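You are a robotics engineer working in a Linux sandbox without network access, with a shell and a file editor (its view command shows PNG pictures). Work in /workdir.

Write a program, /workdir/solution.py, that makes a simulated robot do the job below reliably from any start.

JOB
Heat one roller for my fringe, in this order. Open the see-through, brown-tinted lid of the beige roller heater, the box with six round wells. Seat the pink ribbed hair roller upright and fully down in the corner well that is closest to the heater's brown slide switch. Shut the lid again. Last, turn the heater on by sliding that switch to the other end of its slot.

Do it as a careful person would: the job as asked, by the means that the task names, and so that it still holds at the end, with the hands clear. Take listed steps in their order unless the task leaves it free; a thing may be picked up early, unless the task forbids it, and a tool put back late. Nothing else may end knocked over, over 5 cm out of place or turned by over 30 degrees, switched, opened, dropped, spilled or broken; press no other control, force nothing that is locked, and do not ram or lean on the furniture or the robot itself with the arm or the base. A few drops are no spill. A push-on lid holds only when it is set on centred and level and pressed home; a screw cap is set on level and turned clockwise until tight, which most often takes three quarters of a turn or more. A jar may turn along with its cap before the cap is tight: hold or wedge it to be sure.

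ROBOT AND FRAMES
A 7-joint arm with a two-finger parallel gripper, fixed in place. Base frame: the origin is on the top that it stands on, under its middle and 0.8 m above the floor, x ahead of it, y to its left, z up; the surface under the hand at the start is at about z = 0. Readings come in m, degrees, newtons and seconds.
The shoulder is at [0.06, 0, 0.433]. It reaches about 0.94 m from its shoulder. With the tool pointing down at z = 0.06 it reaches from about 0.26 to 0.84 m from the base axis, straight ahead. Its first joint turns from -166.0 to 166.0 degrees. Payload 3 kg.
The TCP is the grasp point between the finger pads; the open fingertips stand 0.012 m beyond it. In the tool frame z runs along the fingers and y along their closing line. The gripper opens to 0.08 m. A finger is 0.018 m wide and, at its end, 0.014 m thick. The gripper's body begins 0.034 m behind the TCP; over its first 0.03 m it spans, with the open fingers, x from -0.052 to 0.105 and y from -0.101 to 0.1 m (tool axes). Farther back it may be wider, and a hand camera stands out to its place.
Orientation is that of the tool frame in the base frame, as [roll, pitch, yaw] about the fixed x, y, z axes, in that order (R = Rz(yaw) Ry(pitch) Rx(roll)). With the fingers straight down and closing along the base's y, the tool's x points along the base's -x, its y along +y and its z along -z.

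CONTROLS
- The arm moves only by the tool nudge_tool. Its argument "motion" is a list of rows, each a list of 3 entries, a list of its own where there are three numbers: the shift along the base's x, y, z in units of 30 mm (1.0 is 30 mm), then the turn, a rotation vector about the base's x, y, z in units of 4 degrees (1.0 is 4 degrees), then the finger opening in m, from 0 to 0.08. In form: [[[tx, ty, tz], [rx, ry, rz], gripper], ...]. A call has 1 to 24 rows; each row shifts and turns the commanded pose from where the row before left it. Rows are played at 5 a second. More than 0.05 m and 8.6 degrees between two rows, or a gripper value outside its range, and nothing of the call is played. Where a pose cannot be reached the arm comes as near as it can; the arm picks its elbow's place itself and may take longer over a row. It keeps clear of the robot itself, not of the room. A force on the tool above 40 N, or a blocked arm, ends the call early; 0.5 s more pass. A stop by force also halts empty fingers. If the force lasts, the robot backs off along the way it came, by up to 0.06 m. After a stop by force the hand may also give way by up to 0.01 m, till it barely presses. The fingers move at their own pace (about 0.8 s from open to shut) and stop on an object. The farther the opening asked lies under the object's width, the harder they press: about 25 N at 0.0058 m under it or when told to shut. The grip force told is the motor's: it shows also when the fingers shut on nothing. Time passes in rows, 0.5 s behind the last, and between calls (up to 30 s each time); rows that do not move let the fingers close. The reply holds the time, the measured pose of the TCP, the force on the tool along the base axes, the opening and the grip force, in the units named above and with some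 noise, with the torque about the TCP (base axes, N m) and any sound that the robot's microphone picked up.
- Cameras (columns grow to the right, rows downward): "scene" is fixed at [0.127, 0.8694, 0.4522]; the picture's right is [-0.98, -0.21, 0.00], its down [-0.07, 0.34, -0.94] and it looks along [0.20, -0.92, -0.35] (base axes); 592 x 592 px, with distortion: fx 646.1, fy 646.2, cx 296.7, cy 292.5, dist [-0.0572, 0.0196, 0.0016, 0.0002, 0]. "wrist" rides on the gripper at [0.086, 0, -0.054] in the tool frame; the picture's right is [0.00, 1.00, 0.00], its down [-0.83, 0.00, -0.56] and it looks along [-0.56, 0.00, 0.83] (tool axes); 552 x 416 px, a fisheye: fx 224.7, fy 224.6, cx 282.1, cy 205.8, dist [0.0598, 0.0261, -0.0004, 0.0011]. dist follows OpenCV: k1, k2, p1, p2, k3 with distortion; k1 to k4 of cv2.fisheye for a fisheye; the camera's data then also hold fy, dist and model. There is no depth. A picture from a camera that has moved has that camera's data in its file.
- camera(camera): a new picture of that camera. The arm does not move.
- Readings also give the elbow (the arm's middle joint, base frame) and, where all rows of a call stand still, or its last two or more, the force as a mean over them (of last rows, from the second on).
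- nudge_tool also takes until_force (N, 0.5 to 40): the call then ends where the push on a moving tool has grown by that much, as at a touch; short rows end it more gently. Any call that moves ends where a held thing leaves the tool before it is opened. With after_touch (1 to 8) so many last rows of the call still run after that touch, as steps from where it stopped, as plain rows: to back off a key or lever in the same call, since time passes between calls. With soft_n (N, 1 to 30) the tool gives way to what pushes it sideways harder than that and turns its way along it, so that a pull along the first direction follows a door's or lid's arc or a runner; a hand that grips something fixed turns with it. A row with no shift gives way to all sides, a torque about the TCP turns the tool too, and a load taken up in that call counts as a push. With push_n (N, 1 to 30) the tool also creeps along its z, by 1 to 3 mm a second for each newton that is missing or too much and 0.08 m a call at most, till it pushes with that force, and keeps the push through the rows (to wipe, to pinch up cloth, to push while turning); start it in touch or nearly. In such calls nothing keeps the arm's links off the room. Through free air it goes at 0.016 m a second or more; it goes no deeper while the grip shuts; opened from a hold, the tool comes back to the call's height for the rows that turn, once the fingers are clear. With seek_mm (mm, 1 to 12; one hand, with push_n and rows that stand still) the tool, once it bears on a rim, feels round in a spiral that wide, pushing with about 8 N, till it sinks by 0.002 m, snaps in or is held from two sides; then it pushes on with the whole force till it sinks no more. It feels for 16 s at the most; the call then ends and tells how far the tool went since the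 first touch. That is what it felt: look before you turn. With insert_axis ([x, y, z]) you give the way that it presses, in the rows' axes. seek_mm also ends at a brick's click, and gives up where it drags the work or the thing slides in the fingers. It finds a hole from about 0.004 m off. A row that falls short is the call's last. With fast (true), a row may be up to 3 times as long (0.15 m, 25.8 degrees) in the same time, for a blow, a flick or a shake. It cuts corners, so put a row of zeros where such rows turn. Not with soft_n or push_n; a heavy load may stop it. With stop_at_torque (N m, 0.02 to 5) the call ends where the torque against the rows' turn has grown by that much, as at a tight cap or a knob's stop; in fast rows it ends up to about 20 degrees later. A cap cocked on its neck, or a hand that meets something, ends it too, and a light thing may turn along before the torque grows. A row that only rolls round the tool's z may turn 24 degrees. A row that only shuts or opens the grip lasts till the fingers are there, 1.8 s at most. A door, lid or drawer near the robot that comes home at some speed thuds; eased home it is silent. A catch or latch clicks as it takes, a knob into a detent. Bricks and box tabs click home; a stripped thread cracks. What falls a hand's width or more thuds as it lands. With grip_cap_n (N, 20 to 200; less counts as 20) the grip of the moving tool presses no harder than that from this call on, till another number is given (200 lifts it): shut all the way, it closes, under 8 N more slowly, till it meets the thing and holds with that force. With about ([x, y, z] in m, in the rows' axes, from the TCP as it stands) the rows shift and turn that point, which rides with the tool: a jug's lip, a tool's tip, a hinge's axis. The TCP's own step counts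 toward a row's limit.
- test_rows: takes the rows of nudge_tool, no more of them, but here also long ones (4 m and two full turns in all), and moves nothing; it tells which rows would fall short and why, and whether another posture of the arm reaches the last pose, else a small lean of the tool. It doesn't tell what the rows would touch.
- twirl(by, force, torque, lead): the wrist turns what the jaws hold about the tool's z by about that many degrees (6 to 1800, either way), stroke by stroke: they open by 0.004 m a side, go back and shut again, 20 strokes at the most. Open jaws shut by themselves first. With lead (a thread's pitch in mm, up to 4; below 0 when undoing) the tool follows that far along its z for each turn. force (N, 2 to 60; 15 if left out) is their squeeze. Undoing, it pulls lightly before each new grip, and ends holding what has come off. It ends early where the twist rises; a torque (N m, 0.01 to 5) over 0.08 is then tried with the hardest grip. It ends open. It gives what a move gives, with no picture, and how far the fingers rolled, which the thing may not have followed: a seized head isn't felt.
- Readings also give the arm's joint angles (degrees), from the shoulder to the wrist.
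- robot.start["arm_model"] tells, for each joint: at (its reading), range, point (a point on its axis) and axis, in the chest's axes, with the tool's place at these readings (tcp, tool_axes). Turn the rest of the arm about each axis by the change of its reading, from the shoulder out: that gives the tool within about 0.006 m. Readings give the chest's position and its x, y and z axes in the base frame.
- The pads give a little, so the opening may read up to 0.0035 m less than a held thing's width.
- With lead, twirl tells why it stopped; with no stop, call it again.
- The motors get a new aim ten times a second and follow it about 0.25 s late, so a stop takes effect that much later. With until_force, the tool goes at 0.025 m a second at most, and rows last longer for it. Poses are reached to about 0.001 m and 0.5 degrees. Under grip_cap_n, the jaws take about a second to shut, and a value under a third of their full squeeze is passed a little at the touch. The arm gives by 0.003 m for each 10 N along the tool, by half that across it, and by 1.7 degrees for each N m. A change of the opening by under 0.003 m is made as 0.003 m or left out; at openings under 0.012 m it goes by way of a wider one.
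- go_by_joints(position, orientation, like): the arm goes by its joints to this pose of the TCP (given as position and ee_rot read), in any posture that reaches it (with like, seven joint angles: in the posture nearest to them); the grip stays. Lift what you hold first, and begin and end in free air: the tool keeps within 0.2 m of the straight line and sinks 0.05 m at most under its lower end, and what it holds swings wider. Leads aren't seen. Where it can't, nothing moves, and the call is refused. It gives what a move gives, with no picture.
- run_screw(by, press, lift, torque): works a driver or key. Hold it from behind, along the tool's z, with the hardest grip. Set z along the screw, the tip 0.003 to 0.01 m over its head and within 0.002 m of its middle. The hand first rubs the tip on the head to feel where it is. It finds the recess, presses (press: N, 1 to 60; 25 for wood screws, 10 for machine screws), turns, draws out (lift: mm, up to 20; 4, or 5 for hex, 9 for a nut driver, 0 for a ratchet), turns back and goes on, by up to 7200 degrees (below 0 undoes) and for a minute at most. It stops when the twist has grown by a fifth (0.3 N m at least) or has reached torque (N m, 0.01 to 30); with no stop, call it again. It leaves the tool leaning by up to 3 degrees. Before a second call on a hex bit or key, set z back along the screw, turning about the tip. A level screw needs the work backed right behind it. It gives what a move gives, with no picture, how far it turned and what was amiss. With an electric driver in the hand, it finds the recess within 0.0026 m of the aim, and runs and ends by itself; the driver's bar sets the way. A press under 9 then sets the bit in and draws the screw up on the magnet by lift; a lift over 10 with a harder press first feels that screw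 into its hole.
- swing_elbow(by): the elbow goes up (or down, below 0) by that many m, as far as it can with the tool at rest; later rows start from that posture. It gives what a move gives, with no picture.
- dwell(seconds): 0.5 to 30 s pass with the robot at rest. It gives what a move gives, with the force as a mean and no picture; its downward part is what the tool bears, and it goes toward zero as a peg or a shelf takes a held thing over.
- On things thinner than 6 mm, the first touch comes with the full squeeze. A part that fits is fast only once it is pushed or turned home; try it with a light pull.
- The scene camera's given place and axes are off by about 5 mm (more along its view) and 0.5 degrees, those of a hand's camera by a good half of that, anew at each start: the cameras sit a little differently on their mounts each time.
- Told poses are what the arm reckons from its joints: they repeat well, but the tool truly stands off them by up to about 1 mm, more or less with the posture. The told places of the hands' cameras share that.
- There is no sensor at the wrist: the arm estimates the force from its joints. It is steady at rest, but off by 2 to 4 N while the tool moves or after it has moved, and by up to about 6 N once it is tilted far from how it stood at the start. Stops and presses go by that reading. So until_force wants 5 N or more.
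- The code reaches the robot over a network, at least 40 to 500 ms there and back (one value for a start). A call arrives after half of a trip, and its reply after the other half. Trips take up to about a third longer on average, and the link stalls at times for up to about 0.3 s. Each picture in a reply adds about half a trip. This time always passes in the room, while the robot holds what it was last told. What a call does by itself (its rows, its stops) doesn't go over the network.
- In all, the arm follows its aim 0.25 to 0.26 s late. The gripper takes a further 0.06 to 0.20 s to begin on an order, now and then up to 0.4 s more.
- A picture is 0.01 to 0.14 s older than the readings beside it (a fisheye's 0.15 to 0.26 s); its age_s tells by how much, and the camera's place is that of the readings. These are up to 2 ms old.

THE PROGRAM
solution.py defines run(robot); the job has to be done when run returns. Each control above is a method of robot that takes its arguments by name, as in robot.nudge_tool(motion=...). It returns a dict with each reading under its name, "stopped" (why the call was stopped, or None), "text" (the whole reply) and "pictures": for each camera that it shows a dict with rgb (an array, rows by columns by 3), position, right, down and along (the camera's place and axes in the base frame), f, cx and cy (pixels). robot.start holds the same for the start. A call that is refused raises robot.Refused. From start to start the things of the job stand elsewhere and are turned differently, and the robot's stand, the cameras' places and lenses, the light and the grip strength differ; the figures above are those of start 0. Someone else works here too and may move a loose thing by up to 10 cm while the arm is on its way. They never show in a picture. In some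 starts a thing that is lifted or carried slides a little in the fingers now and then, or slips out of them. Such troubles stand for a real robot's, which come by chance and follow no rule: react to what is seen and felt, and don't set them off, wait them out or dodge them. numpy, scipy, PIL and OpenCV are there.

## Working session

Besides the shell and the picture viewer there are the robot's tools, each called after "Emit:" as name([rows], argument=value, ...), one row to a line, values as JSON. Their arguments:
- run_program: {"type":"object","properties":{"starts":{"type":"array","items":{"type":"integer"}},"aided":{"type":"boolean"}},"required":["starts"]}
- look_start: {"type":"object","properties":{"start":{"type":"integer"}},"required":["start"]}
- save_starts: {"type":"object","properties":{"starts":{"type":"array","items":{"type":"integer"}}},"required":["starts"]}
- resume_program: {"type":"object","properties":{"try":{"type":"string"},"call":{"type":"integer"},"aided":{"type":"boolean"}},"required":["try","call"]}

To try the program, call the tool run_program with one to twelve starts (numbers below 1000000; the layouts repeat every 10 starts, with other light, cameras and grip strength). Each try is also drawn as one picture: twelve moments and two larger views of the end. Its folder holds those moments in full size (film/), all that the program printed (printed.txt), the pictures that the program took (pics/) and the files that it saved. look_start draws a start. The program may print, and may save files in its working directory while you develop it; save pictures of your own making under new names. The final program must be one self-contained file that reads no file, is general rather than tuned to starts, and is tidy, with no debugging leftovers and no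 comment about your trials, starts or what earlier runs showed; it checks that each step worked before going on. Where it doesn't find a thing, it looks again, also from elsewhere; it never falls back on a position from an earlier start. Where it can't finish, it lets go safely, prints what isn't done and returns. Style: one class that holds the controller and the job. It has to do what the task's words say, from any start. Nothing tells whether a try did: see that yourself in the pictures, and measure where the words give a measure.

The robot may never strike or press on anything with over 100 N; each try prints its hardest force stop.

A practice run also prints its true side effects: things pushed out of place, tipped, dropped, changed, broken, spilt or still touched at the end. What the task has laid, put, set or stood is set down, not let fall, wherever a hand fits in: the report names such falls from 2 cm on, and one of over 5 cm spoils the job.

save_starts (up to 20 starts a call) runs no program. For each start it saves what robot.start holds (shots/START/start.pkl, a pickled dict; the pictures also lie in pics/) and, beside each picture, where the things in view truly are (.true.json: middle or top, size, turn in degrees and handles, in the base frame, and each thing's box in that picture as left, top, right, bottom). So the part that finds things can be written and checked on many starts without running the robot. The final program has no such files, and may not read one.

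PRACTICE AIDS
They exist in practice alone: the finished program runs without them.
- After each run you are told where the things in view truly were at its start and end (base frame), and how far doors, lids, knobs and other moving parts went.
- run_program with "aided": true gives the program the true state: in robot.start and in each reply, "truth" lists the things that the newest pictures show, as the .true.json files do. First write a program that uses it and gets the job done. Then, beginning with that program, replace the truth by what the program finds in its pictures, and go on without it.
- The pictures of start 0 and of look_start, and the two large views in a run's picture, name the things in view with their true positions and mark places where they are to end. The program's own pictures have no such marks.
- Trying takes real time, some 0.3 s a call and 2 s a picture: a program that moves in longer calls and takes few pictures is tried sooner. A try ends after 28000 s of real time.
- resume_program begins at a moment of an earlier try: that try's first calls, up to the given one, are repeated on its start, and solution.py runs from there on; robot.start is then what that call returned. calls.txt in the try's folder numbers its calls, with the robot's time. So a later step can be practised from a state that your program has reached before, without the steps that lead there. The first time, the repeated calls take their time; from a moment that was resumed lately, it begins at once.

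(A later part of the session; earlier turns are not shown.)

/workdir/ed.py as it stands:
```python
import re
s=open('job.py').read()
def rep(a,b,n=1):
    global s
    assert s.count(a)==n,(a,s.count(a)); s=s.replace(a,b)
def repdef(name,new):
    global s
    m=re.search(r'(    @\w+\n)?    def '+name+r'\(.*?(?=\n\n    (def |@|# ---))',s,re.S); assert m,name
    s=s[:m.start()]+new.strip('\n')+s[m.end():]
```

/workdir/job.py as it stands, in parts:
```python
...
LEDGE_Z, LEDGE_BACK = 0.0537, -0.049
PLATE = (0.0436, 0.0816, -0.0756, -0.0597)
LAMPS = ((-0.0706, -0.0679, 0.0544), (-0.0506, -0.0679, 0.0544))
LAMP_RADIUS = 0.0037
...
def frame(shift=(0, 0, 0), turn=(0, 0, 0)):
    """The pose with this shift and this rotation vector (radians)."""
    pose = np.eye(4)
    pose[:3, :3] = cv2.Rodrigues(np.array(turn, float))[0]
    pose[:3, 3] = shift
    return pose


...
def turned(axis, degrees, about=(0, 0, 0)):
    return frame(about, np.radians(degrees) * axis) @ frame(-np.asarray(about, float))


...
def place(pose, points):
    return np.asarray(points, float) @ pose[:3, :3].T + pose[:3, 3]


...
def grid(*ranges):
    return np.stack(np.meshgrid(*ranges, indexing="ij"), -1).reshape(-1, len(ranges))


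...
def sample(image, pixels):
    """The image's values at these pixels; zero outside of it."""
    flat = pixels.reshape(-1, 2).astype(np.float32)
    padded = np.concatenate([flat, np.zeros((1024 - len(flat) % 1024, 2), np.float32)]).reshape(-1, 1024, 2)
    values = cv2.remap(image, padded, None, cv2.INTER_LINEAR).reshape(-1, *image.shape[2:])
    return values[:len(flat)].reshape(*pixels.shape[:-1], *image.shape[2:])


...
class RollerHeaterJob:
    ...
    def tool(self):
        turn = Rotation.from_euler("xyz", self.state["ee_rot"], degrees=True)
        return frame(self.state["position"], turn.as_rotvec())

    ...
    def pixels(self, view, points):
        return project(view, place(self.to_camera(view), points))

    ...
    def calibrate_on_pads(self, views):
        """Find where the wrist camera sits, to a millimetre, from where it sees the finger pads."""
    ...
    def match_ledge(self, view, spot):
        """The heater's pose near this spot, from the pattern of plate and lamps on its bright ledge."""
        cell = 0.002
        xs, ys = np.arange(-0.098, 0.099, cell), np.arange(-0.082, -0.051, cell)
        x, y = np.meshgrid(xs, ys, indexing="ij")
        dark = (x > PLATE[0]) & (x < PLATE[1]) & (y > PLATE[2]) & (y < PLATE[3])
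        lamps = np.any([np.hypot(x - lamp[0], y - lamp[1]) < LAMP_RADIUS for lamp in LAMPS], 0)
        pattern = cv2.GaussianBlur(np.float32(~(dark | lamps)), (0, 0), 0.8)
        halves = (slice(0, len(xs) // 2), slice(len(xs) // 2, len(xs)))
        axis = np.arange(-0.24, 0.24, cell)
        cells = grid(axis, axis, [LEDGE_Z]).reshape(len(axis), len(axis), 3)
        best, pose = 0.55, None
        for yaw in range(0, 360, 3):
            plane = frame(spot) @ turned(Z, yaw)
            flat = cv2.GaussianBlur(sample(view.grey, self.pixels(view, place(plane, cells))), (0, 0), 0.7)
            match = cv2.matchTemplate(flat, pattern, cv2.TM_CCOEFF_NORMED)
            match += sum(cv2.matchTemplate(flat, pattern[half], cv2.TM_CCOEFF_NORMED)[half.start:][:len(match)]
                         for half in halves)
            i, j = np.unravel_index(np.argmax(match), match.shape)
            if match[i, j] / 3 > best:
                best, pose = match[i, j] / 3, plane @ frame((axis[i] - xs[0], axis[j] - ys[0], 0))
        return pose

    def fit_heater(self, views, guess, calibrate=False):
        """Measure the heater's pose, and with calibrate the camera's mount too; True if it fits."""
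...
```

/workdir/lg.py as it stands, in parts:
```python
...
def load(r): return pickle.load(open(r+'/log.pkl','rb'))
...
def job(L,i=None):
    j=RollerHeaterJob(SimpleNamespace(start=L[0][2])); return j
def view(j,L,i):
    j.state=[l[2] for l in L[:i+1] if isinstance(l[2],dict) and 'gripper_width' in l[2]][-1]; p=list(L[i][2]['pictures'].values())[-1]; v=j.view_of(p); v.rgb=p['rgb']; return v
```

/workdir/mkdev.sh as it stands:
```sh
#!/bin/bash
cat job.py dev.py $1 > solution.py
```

```bash
cd /workdir; for d in runs/017_*; do echo == $d; grep -h -E "^SPOIL|^fit_heater.*False|^match_ledge|LOWMARGIN|^pick_roller" $d/trace.txt | cut -c1-110; done; python an.py 017 | grep -v -E "held|lid \[" | cut -c1-300
```

```text
== runs/017_start32
match_ledge [0.7s] (array([0.3744, 0.2299, 0.    ]), -135)
SPOIL open_lid [-0.0368 -0.0688  0.    ] 5
fit_heater [0.0s] False err [-37.  -69.    0.6] 5.3 [[1, 40]] at [0.354  0.3064 0.0006]
match_ledge [1.2s] (array([0.3752, 0.2315, 0.0006]), -135)
SPOIL roller [-0.0221 -0.0039  0.    ]
pick_roller [0.4s] None
pick_roller [1.4s] c [0.0005 0.     0.0115] ax [ 0.008 -0.007 -1.   ]
SPOIL bring_to_well [-0.0084 -0.0676  0.    ] -3
fit_heater [0.0s] False err [ -8.8 -68.    0.5] -2.7 [[0, 40], [41, 139]] at [0.3343 0.2854 0.0005]
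match_ledge [1.2s] (array([0.3767, 0.2316, 0.0005]), -135)
SPOIL shut_lid [ 0.0538 -0.0434  0.    ] 5
fit_heater [0.1s] False err [ 53.2 -44.    0.6] 5.2 [[10, 40], [23, 192]] at [0.3074 0.2245 0.0006]
match_ledge [1.3s] (array([0.3753, 0.233 , 0.0006]), -135)
SPOIL switch_on [ 0.0386 -0.01    0.    ] 5
fit_heater [0.0s] False err [ 38.8 -11.3   0.5] 4.4 [[7, 40]] at [0.3408 0.2111 0.0005]
match_ledge [1.3s] (array([0.3761, 0.2323, 0.0005]), -135)
== runs/017_start34
match_ledge [1.3s] (array([0.4086, 0.2656, 0.    ]), -135)
SPOIL open_lid [-0.05   -0.0081  0.    ] -1
fit_heater [0.0s] False err [-50.1 -10.1  -0.5] -1.1 [[8, 40]] at [ 0.4404  0.3091 -0.0005]
match_ledge [1.3s] (array([ 0.4107,  0.268 , -0.0005]), -135)
SPOIL roller [-0.0397  0.0121  0.    ]
pick_roller [0.4s] None
pick_roller [1.2s] c [ 0.0025 -0.      0.0084] ax [ 0.01  -0.004 -1.   ]
SPOIL bring_to_well [ 0.0649 -0.0412  0.    ] 5
fit_heater [0.1s] False err [ 65.  -42.2  -0.2] 5.1 [[9, 40], [18, 140]] at [ 0.3365  0.2505 -0.0002]
match_ledge [1.2s] (array([ 0.1794,  0.2247, -0.0002]), -138)
fit_heater [0.1s] False err [ 65.  -42.2  -0.2] 5.1 [[0, 0], [25, 178]] at [ 0.3365  0.2505 -0.0002]
fit_heater [0.1s] False err [ 65.  -42.2  -0.2] 5.1 [[3, 40], [22, 192]] at [ 0.3365  0.2505 -0.0002]
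match_ledge [0.8s] (array([ 0.4129,  0.2674, -0.0002]), -135)
SPOIL shut_lid [-0.05   -0.0433  0.    ] 2
fit_heater [0.1s] False err [-49.4 -45.8   0.1] 2.2 [[5, 40], [19, 192]] at [0.4155 0.3333 0.0001]
match_ledge [1.3s] (array([0.4113, 0.2669, 0.0001]), -135)
SPOIL switch_on [ 0.0026 -0.0732  0.    ] 6
fit_heater [0.0s] False err [  3.1 -75.5  -0.3] 5.8 [[12, 40]] at [ 0.3576  0.3167 -0.0003]
match_ledge [1.1s] (array([ 0.4127,  0.2672, -0.0003]), -135)
== runs/017_start36
match_ledge [0.9s] (array([0.4101, 0.194 , 0.    ]), -135)
SPOIL open_lid [ 0.0116 -0.067   0.    ] -2
fit_heater [0.0s] False err [ 11.7 -67.7  -0.5] -1.6 [[8, 40]] at [ 0.356   0.2356 -0.0005]
match_ledge [1.2s] (array([ 0.4125,  0.196 , -0.0005]), -135)
SPOIL roller [-0.0224  0.0186  0.    ]
pick_roller [0.3s] None
pick_roller [1.5s] c [ 0.0006 -0.0001  0.0102] ax [ 0.007 -0.003 -1.   ]
SPOIL bring_to_well [-0.0111 -0.0595  0.    ] -8
fit_heater [0.1s] False err [-10.5 -60.   -0.1] -7.6 [[0, 40], [29, 139]] at [ 0.3781  0.2453 -0.0001]
match_ledge [1.0s] (array([ 0.4121,  0.1972, -0.0001]), -135)
SPOIL shut_lid [-0.0192 -0.0207  0.    ] 0
fit_heater [0.1s] False err [-19.1 -21.7   0.1] 0.0 [[9, 40], [30, 192]] at [0.4113 0.2244 0.0001]
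match_ledge [1.4s] (array([0.4127, 0.1947, 0.0001]), -135)
SPOIL switch_on [-0.05   -0.0248  0.    ] 2
fit_heater [0.0s] False err [-50.  -25.6  -0.2] 1.6 [[2, 40]] at [ 0.4297  0.2486 -0.0002]
match_ledge [1.0s] (array([ 0.4127,  0.1948, -0.0002]), -135)
== runs/017_start38
match_ledge [1.1s] (array([0.266, 0.18 , 0.   ]), -90)
fit_heater [0.0s] False  [[0, 0]] at None
match_ledge [1.2s] (array([0.41  , 0.1942, 0.    ]), -135)
SPOIL open_lid [ 0.0467 -0.0231  0.    ] 2
fit_heater [0.0s] False err [ 47.2 -23.9   0.1] 2.4 [[8, 40]] at [0.3619 0.1795 0.0001]
match_ledge [1.3s] (array([0.4128, 0.1964, 0.0001]), -135)
SPOIL roller [-0.0198 -0.0137  0.    ]
pick_roller [0.4s] None
pick_roller [1.2s] c [ 0.0004 -0.      0.0111] ax [ 0.011  0.001 -1.   ]
SPOIL bring_to_well [ 0.0039 -0.0546  0.    ] -7
fit_heater [0.0s] False err [  3.8 -54.8   0.2] -7.0 [[0, 40], [15, 141]] at [0.3703 0.2314 0.0002]
match_ledge [1.2s] (array([0.4113, 0.196 , 0.0002]), -135)
SPOIL shut_lid [ 0.0336 -0.0861  0.    ] 6
fit_heater [0.1s] False err [ 34.3 -86.5   0.2] 6.3 [[1, 40], [23, 192]] at [0.3263 0.2326 0.0002]
match_ledge [0.9s] (array([0.4112, 0.1958, 0.0002]), -135)
SPOIL switch_on [-0.05   -0.0166  0.    ] -3
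fit_heater [0.0s] False err [-49.5 -17.1   0.2] -3.5 [[2, 40]] at [0.4342 0.2415 0.0002]
match_ledge [1.2s] (array([0.4116, 0.1962, 0.0002]), -135)
== runs/017_start32 Done: the roller is in its well, the lid is shut and the heater is on.
   fit_heater [0.0s] False err [-37.  -69.    0.6] 5.3 [[1, 40]] at [0.354  0.3064 0.0006] | choose_grip [0.1s] (np.float64(15.0), 0, 0.060399999999999995, np.float64(0.0)) | pick_roller [0.4s] None | choose_grip [0.2s] (np.float64(0.0), 0, 0.060399999999999995, np.float64(0.0)) | fit_heater [0.0s] 
   shares [0.99, 0.99, 0.24, 1.0, 1.0, 0.95, 0.93, 0.95, 0.91, 0.93, 1.0, 1.0, 0.99] Fmax 14
== runs/017_start34 Done: the roller is in its well, the lid is shut and the heater is on.
   fit_heater [0.0s] False err [-50.1 -10.1  -0.5] -1.1 [[8, 40]] at [ 0.4404  0.3091 -0.0005 | choose_grip [0.2s] (np.float64(-1.4210854715202004e-14), 0, 0.060399999999999995, np.float | pick_roller [0.4s] None | choose_grip [0.1s] (np.float64(-1.4210854715202004e-14), 0, 0.060399999999999995, np.
   shares [0.96, 0.96, 0.96, 0.96, 0.21, 0.97, 0.97, 0.82, 0.87, 0.87, 0.96, 0.96, 0.87, 0.87, 0.91] Fmax 12
== runs/017_start36 Done: the roller is in its well, the lid is shut and the heater is on.
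   fit_heater [0.0s] False err [ 11.7 -67.7  -0.5] -1.6 [[8, 40]] at [ 0.356   0.2356 -0.0005 | choose_grip [0.1s] (np.float64(29.999999999999986), 0, 0.060399999999999995, np.float64(0. | pick_roller [0.3s] None | choose_grip [0.2s] (np.float64(-1.4210854715202004e-14), 0, 0.060399999999999995, np.
   shares [0.95, 0.95, 0.19, 0.96, 0.96, 1.0, 0.96, 0.96, 0.91, 0.91, 0.96, 0.96, 0.96] Fmax 14
== runs/017_start38 Done: the roller is in its well, the lid is shut and the heater is on.
   fit_heater [0.0s] False  [[0, 0]] at None | fit_heater [0.0s] False err [ 47.2 -23.9   0.1] 2.4 [[8, 40]] at [0.3619 0.1795 0.0001] | choose_grip [0.1s] (np.float64(14.999999999999986), 0, 0.060399999999999995, np.float64(0. | pick_roller [0.4s] None | choose_grip [0.1s] (np.float64(0.0), 0, 0.06
   shares [0.97, 0.97, 0.35, 0.97, 0.97, 0.98, 0.93, 0.93, 0.89, 0.74, 0.96, 0.9, 0.96] Fmax 13
```

```bash
cd /workdir && head -14 runs/017_start38/trace.txt | cut -c1-220; ls runs/017_start38/pics | head -8; for d in runs/01[5-7]_*; do echo $d $(grep -m1 "^spot_lid" $d/trace.txt | cut -c16-130) n=$(awk '/^survey/{exit} /^match_ledge/{n++} END{print n}' $d/trace.txt); done
```

```text
calibrate_on_pads [1.5s] [ 0.0005 -0.003  -0.0055]
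spot_lid [0.0s] [array([0.41, 0.18, 0.  ]), array([0.39, 0.33, 0.  ]), array([0.41, 0.03, 0.  ])]
limber [0.0s] True
  #5 6s [0.4098 0.1804 0.3301] F [ 0.  2. -1.] w 0.0801 0 q [ 18 -18  10 154   4  44  24] -0.0 0.0   
calibrate_on_pads [2.2s] [-0.001 -0.003 -0.005]
match_ledge [1.1s] (array([0.266, 0.18 , 0.   ]), -90)
fit_heater [0.0s] False  [[0, 0]] at None
spot_lid [0.0s] [array([0.42, 0.18, 0.  ]), array([0.41, 0.33, 0.  ])]
limber [0.0s] True
  #8 12s [0.4101 0.3304 0.33  ] F [ 1. -2. -1.] w 0.0801 0 q [ 23  -3  20 139   2  44  42] -0.0 0.0   
calibrate_on_pads [2.5s] [-0.001 -0.003 -0.005]
match_ledge [1.2s] (array([0.41  , 0.1942, 0.    ]), -135)
fit_heater [0.0s] True err [ 3.5 -0.2 -0.1] -0.4 [[39, 40]] at [ 0.4095  0.1937 -0.0001]
  #11 19s [-0.0961 -0.0965  0.3301] F [ 1.  1. -1.] w 0.0801 0 q [ 39  -3   5 139   0  44  43] -0.0 0.0 {'like': array([ 40.,  -3.,   3., 139.,   0.,  44.,  43.])}  
000_scene.json
000_scene.png
000_wrist.json
000_wrist.png
002_scene.json
002_scene.png
004_wrist.json
004_wrist.png
runs/015_start23 [array([0.38, 0.22, 0. ]), array([ 0.24, -0.49, 0. ]), array([0.5 , 0.31, 0. ])] n=1
runs/015_start28 [array([0.42, 0.18, 0. ]), array([0.67, 0.43, 0. ]), array([0.27, 0.18, 0. ])] n=1
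runs/015_start30 [array([0.41, 0.19, 0. ]), array([0.35, 0.33, 0. ]), array([0.67, 0.43, 0. ])] n=1
runs/015_start31 [array([0.43, 0.19, 0. ]), array([0.34, 0.31, 0. ]), array([0.42, 0.04, 0. ])] n=1
runs/016_start103 [array([0.38, 0.21, 0. ]), array([0.37, 0.36, 0. ]), array([0.64, 0.47, 0. ])] n=1
runs/016_start104 [array([0.43, 0.26, 0. ]), array([ 0.29, -0.1 , 0. ]), array([ 0.67, -0.35, 0. ])] n=1
runs/016_start105 [array([0.37, 0.21, 0. ]), array([0.64, 0.47, 0. ]), array([0.36, 0.36, 0. ])] n=1
runs/016_start106 [array([0.43, 0.19, 0. ]), array([0.28, 0.2 , 0. ]), array([0.58, 0.19, 0. ])] n=1
runs/016_start107 [array([0.39, 0.23, 0. ]), array([ 0.79, -0.1 , 0. ]), array([ 0.65, -0.04, 0. ])] n=1
runs/016_start108 [array([0.41, 0.2 , 0. ]), array([0.32, 0.32, 0. ]), array([-0.09, -0.29, 0. ])] n=1
runs/016_start109 [array([0.42, 0.17, 0. ]), array([0.33, 0.29, 0. ]), array([0.42, 0.02, 0. ])] n=1
runs/016_start110 [array([0.41, 0.18, 0. ]), array([ 0.68, -0.19, 0. ]), array([0.29, 0.27, 0. ])] n=1
runs/016_start111 [array([0.42, 0.17, 0. ]), array([0.36, 0.31, 0. ]), array([0.65, 0.46, 0. ])] n=1
runs/016_start112 [array([0.39, 0.22, 0. ]), array([0.33, 0.36, 0. ]), array([0.24, 0.24, 0. ])] n=1
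runs/017_start32 [array([0.39, 0.22, 0. ]), array([0.24, 0.23, 0. ]), array([ 0.26, -0.15, 0. ])] n=1
runs/017_start34 [array([0.41, 0.25, 0. ]), array([0.39, 0.4 , 0. ]), array([-0.08, -0.29, 0. ])] n=1
runs/017_start36 [array([0.42, 0.17, 0. ]), array([0.36, 0.31, 0. ]), array([-0.05, -0.3 , 0. ])] n=1
runs/017_start38 [array([0.41, 0.18, 0. ]), array([0.39, 0.33, 0. ]), array([0.41, 0.03, 0. ])] n=2
```

```bash
cd /workdir && ls runs/017_start38/pics | sed -n 9,14p; python - <<'E'
import cv2,numpy as np
a=cv2.imread('runs/017_start38/pics/007_wrist.png'); b=cv2.imread('runs/017_start38/pics/010_wrist.png')
cv2.imwrite('m.png',np.hstack([a,b]))
E
```

```text
008_wrist.json
008_wrist.png
012_wrist.json
012_wrist.png
017_wrist.json
017_wrist.png[ WARN:0@0.015] global loadsave.cpp:275 findDecoder imread_('runs/017_start38/pics/007_wrist.png'): can't open/read file: check file path/integrity
[ WARN:0@0.016] global loadsave.cpp:275 findDecoder imread_('runs/017_start38/pics/010_wrist.png'): can't open/read file: check file path/integrity
Traceback (most recent call last):
  File "<stdin>", line 3, in <module>
cv2.error: OpenCV(4.12.0) :-1: error: (-5:Bad argument) in function 'imwrite'
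> Overload resolution failed:
>  - img data type = object is not supported
>  - Expected Ptr<cv::UMat> for argument 'img'
```

View /workdir/m.png

```text
The path /workdir/m.png does not exist. Please provide a valid path.
```

```bash
cd /workdir && python - <<'E'
import cv2,numpy as np
a=cv2.imread('runs/017_start38/pics/008_wrist.png'); b=cv2.imread('runs/017_start38/pics/012_wrist.png')
cv2.imwrite('m.png',np.hstack([a,b]))
E
cat lg.py
```

```text
import pickle,sys,numpy as np
from job import *
np.set_printoptions(precision=4,suppress=True,linewidth=200)
def load(r): return pickle.load(open(r+'/log.pkl','rb'))
def T(o): return {t['name']:t for t in o.get('truth') or []}
def job(L,i=None):
    j=RollerHeaterJob(SimpleNamespace(start=L[0][2])); return j
def view(j,L,i):
    j.state=[l[2] for l in L[:i+1] if isinstance(l[2],dict) and 'gripper_width' in l[2]][-1]; p=list(L[i][2]['pictures'].values())[-1]; v=j.view_of(p); v.rgb=p['rgb']; return v
```

View /workdir/m.png

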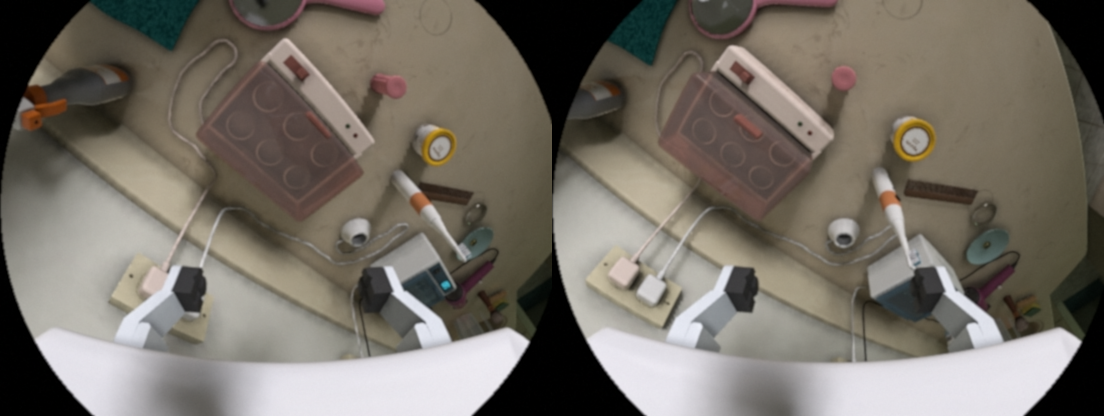

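```bash
cd /workdir && cat > t13.py <<'E'
from lg import *
import glob
def scores(j,view,spot,need):
    cell = 0.002
    xs, ys = np.arange(-0.098, 0.099, cell), np.arange(-0.082, -0.051, cell)
    x, y = np.meshgrid(xs, ys, indexing="ij")
    dark = (x > PLATE[0]) & (x < PLATE[1]) & (y > PLATE[2]) & (y < PLATE[3])
    lamps = np.any([np.hypot(x - lamp[0], y - lamp[1]) < LAMP_RADIUS for lamp in LAMPS], 0)
    pattern = cv2.GaussianBlur(np.float32(~(dark | lamps)), (0, 0), 0.8)
    halves = (slice(0, len(xs) // 2), slice(len(xs) // 2, len(xs)))
    axis = np.arange(-0.24, 0.24, cell)
    cells = grid(axis, axis, [LEDGE_Z]).reshape(len(axis), len(axis), 3); out=[]
    for yaw in range(0, 360, 3):
        plane = frame(spot) @ turned(Z, yaw); px=j.pixels(view, place(plane, cells))
        flat = cv2.GaussianBlur(sample(view.grey, px), (0, 0), 0.7)
        match = cv2.matchTemplate(flat, pattern, cv2.TM_CCOEFF_NORMED)
        match += sum(cv2.matchTemplate(flat, pattern[half], cv2.TM_CCOEFF_NORMED)[half.start:][:len(match)] for half in halves)
        seen=cv2.matchTemplate(sample(view.clear,px),np.ones_like(pattern),cv2.TM_CCORR)/pattern.size
        match[seen<need]=0
        i, k = np.unravel_index(np.argmax(match), match.shape)
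        out.append((round(float(match[i,k]/3),2),yaw,np.round((plane @ frame((axis[i] - xs[0], axis[k] - ys[0], 0)))[:2,3],3),round(float(seen[i,k]),2)))
    out.sort(key=lambda o:-o[0]); top=out[0]
    other=[o for o in out if abs((o[1]-225+180)%360-180)>10][0]; true=[o for o in out if abs((o[1]-225+180)%360-180)<=10][0]
    return true,other
for d in ['runs/017_start38']+sorted(glob.glob('runs/016_*')):
    L=load(d); j=job(L); i=[k for k,l in enumerate(L) if l[0]=='camera' and l[1]['camera']=='wrist'][1]
    v=view(j,L,i); j.calibrate_on_pads([v]); spot=j.tool[:3,3]*(1,1,0)
    print(d,*scores(j,v,spot,0),'|',scores(j,v,spot,0.7)[1])
E
python t13.py
```

```text
runs/017_start38 (0.85, 225, array([0.41 , 0.194]), 1.0) (0.66, 96, array([0.117, 0.194]), 0.0) | (0.52, 237, array([0.408, 0.215]), 1.0)
runs/016_start103 (0.92, 225, array([0.375, 0.228]), 1.0) (0.81, 117, array([0.077, 0.209]), 0.0) | (0.62, 48, array([0.359, 0.409]), 1.0)
runs/016_start104 (0.9, 225, array([0.411, 0.269]), 1.0) (0.67, 267, array([0.284, 0.19 ]), 0.0) | (0.56, 237, array([0.407, 0.288]), 1.0)
runs/016_start105 (0.93, 225, array([0.377, 0.231]), 1.0) (0.67, 117, array([0.064, 0.198]), 0.0) | (0.65, 45, array([0.366, 0.412]), 1.0)
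runs/016_start106 (0.92, 225, array([0.41 , 0.196]), 1.0) (0.66, 93, array([0.147, 0.153]), 0.0) | (0.6, 45, array([0.4  , 0.378]), 1.0)
runs/016_start107 (0.9, 225, array([0.373, 0.231]), 1.0) (0.66, 90, array([0.102, 0.277]), 0.0) | (0.54, 45, array([0.363, 0.413]), 1.0)
runs/016_start108 (0.91, 225, array([0.41 , 0.195]), 1.0) (0.65, 96, array([0.133, 0.213]), 0.0) | (0.6, 48, array([0.393, 0.376]), 1.0)
runs/016_start109 (0.9, 225, array([0.412, 0.196]), 1.0) (0.67, 123, array([0.109, 0.133]), 0.0) | (0.58, 45, array([0.401, 0.377]), 1.0)
runs/016_start110 (0.87, 225, array([0.411, 0.196]), 1.0) (0.66, 279, array([0.26 , 0.258]), 0.0) | (0.5, 237, array([0.411, 0.215]), 1.0)
runs/016_start111 (0.89, 225, array([0.411, 0.195]), 1.0) (0.68, 273, array([0.281, 0.214]), 0.0) | (0.59, 198, array([0.458, 0.291]), 1.0)
runs/016_start112 (0.86, 225, array([0.374, 0.23 ]), 1.0) (0.66, 93, array([0.117, 0.254]), 0.0) | (0.61, 45, array([0.364, 0.412]), 1.0)
```

```bash
cd /workdir && cat > p1.py <<'E'
exec(open('ed.py').read())
rep('''            flat = cv2.GaussianBlur(sample(view.grey, self.pixels(view, place(plane, cells))), (0, 0), 0.7)
''','''            pixels = self.pixels(view, place(plane, cells))
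            flat = cv2.GaussianBlur(sample(view.grey, pixels), (0, 0), 0.7)
''')
rep('''                         for half in halves)
            i, j =''','''                         for half in halves)
            in_sight = cv2.matchTemplate(sample(view.clear, pixels), np.ones_like(pattern), cv2.TM_CCORR)
            match[in_sight < 0.7 * pattern.size] = 0
            i, j =''')
open('job.py','w').write(s)
E
python p1.py; python - <<'E'
from lg import *
import time,glob
for d in ['runs/017_start38']+sorted(glob.glob('runs/016_*'))[:3]:
    L=load(d); j=job(L); ii=[k for k,l in enumerate(L) if l[0]=='camera' and l[1]['camera']=='wrist']
    v0=view(j,L,ii[0]); j.calibrate_on_pads([v0]); v=view(j,L,ii[1]); j.calibrate_on_pads([v0,v]); spot=np.array([*np.round(j.tool[:2,3],2),0]); t=time.time()
    g=j.match_ledge(v,spot); print(d,g[:2,3],np.degrees(np.arctan2(g[1,0],g[0,0])),j.fit_heater([v],g),round(time.time()-t,1))
E
cp job.py job_v8.py; ./mkdev.sh
```

```text
runs/017_start38 [0.41   0.1941] -135.0 True 1.6
runs/016_start103 [0.3743 0.2298] -135.0 True 0.9
runs/016_start104 [0.4102 0.2685] -135.0 True 1.6
runs/016_start105 [0.3771 0.2312] -135.0 True 1.0
```

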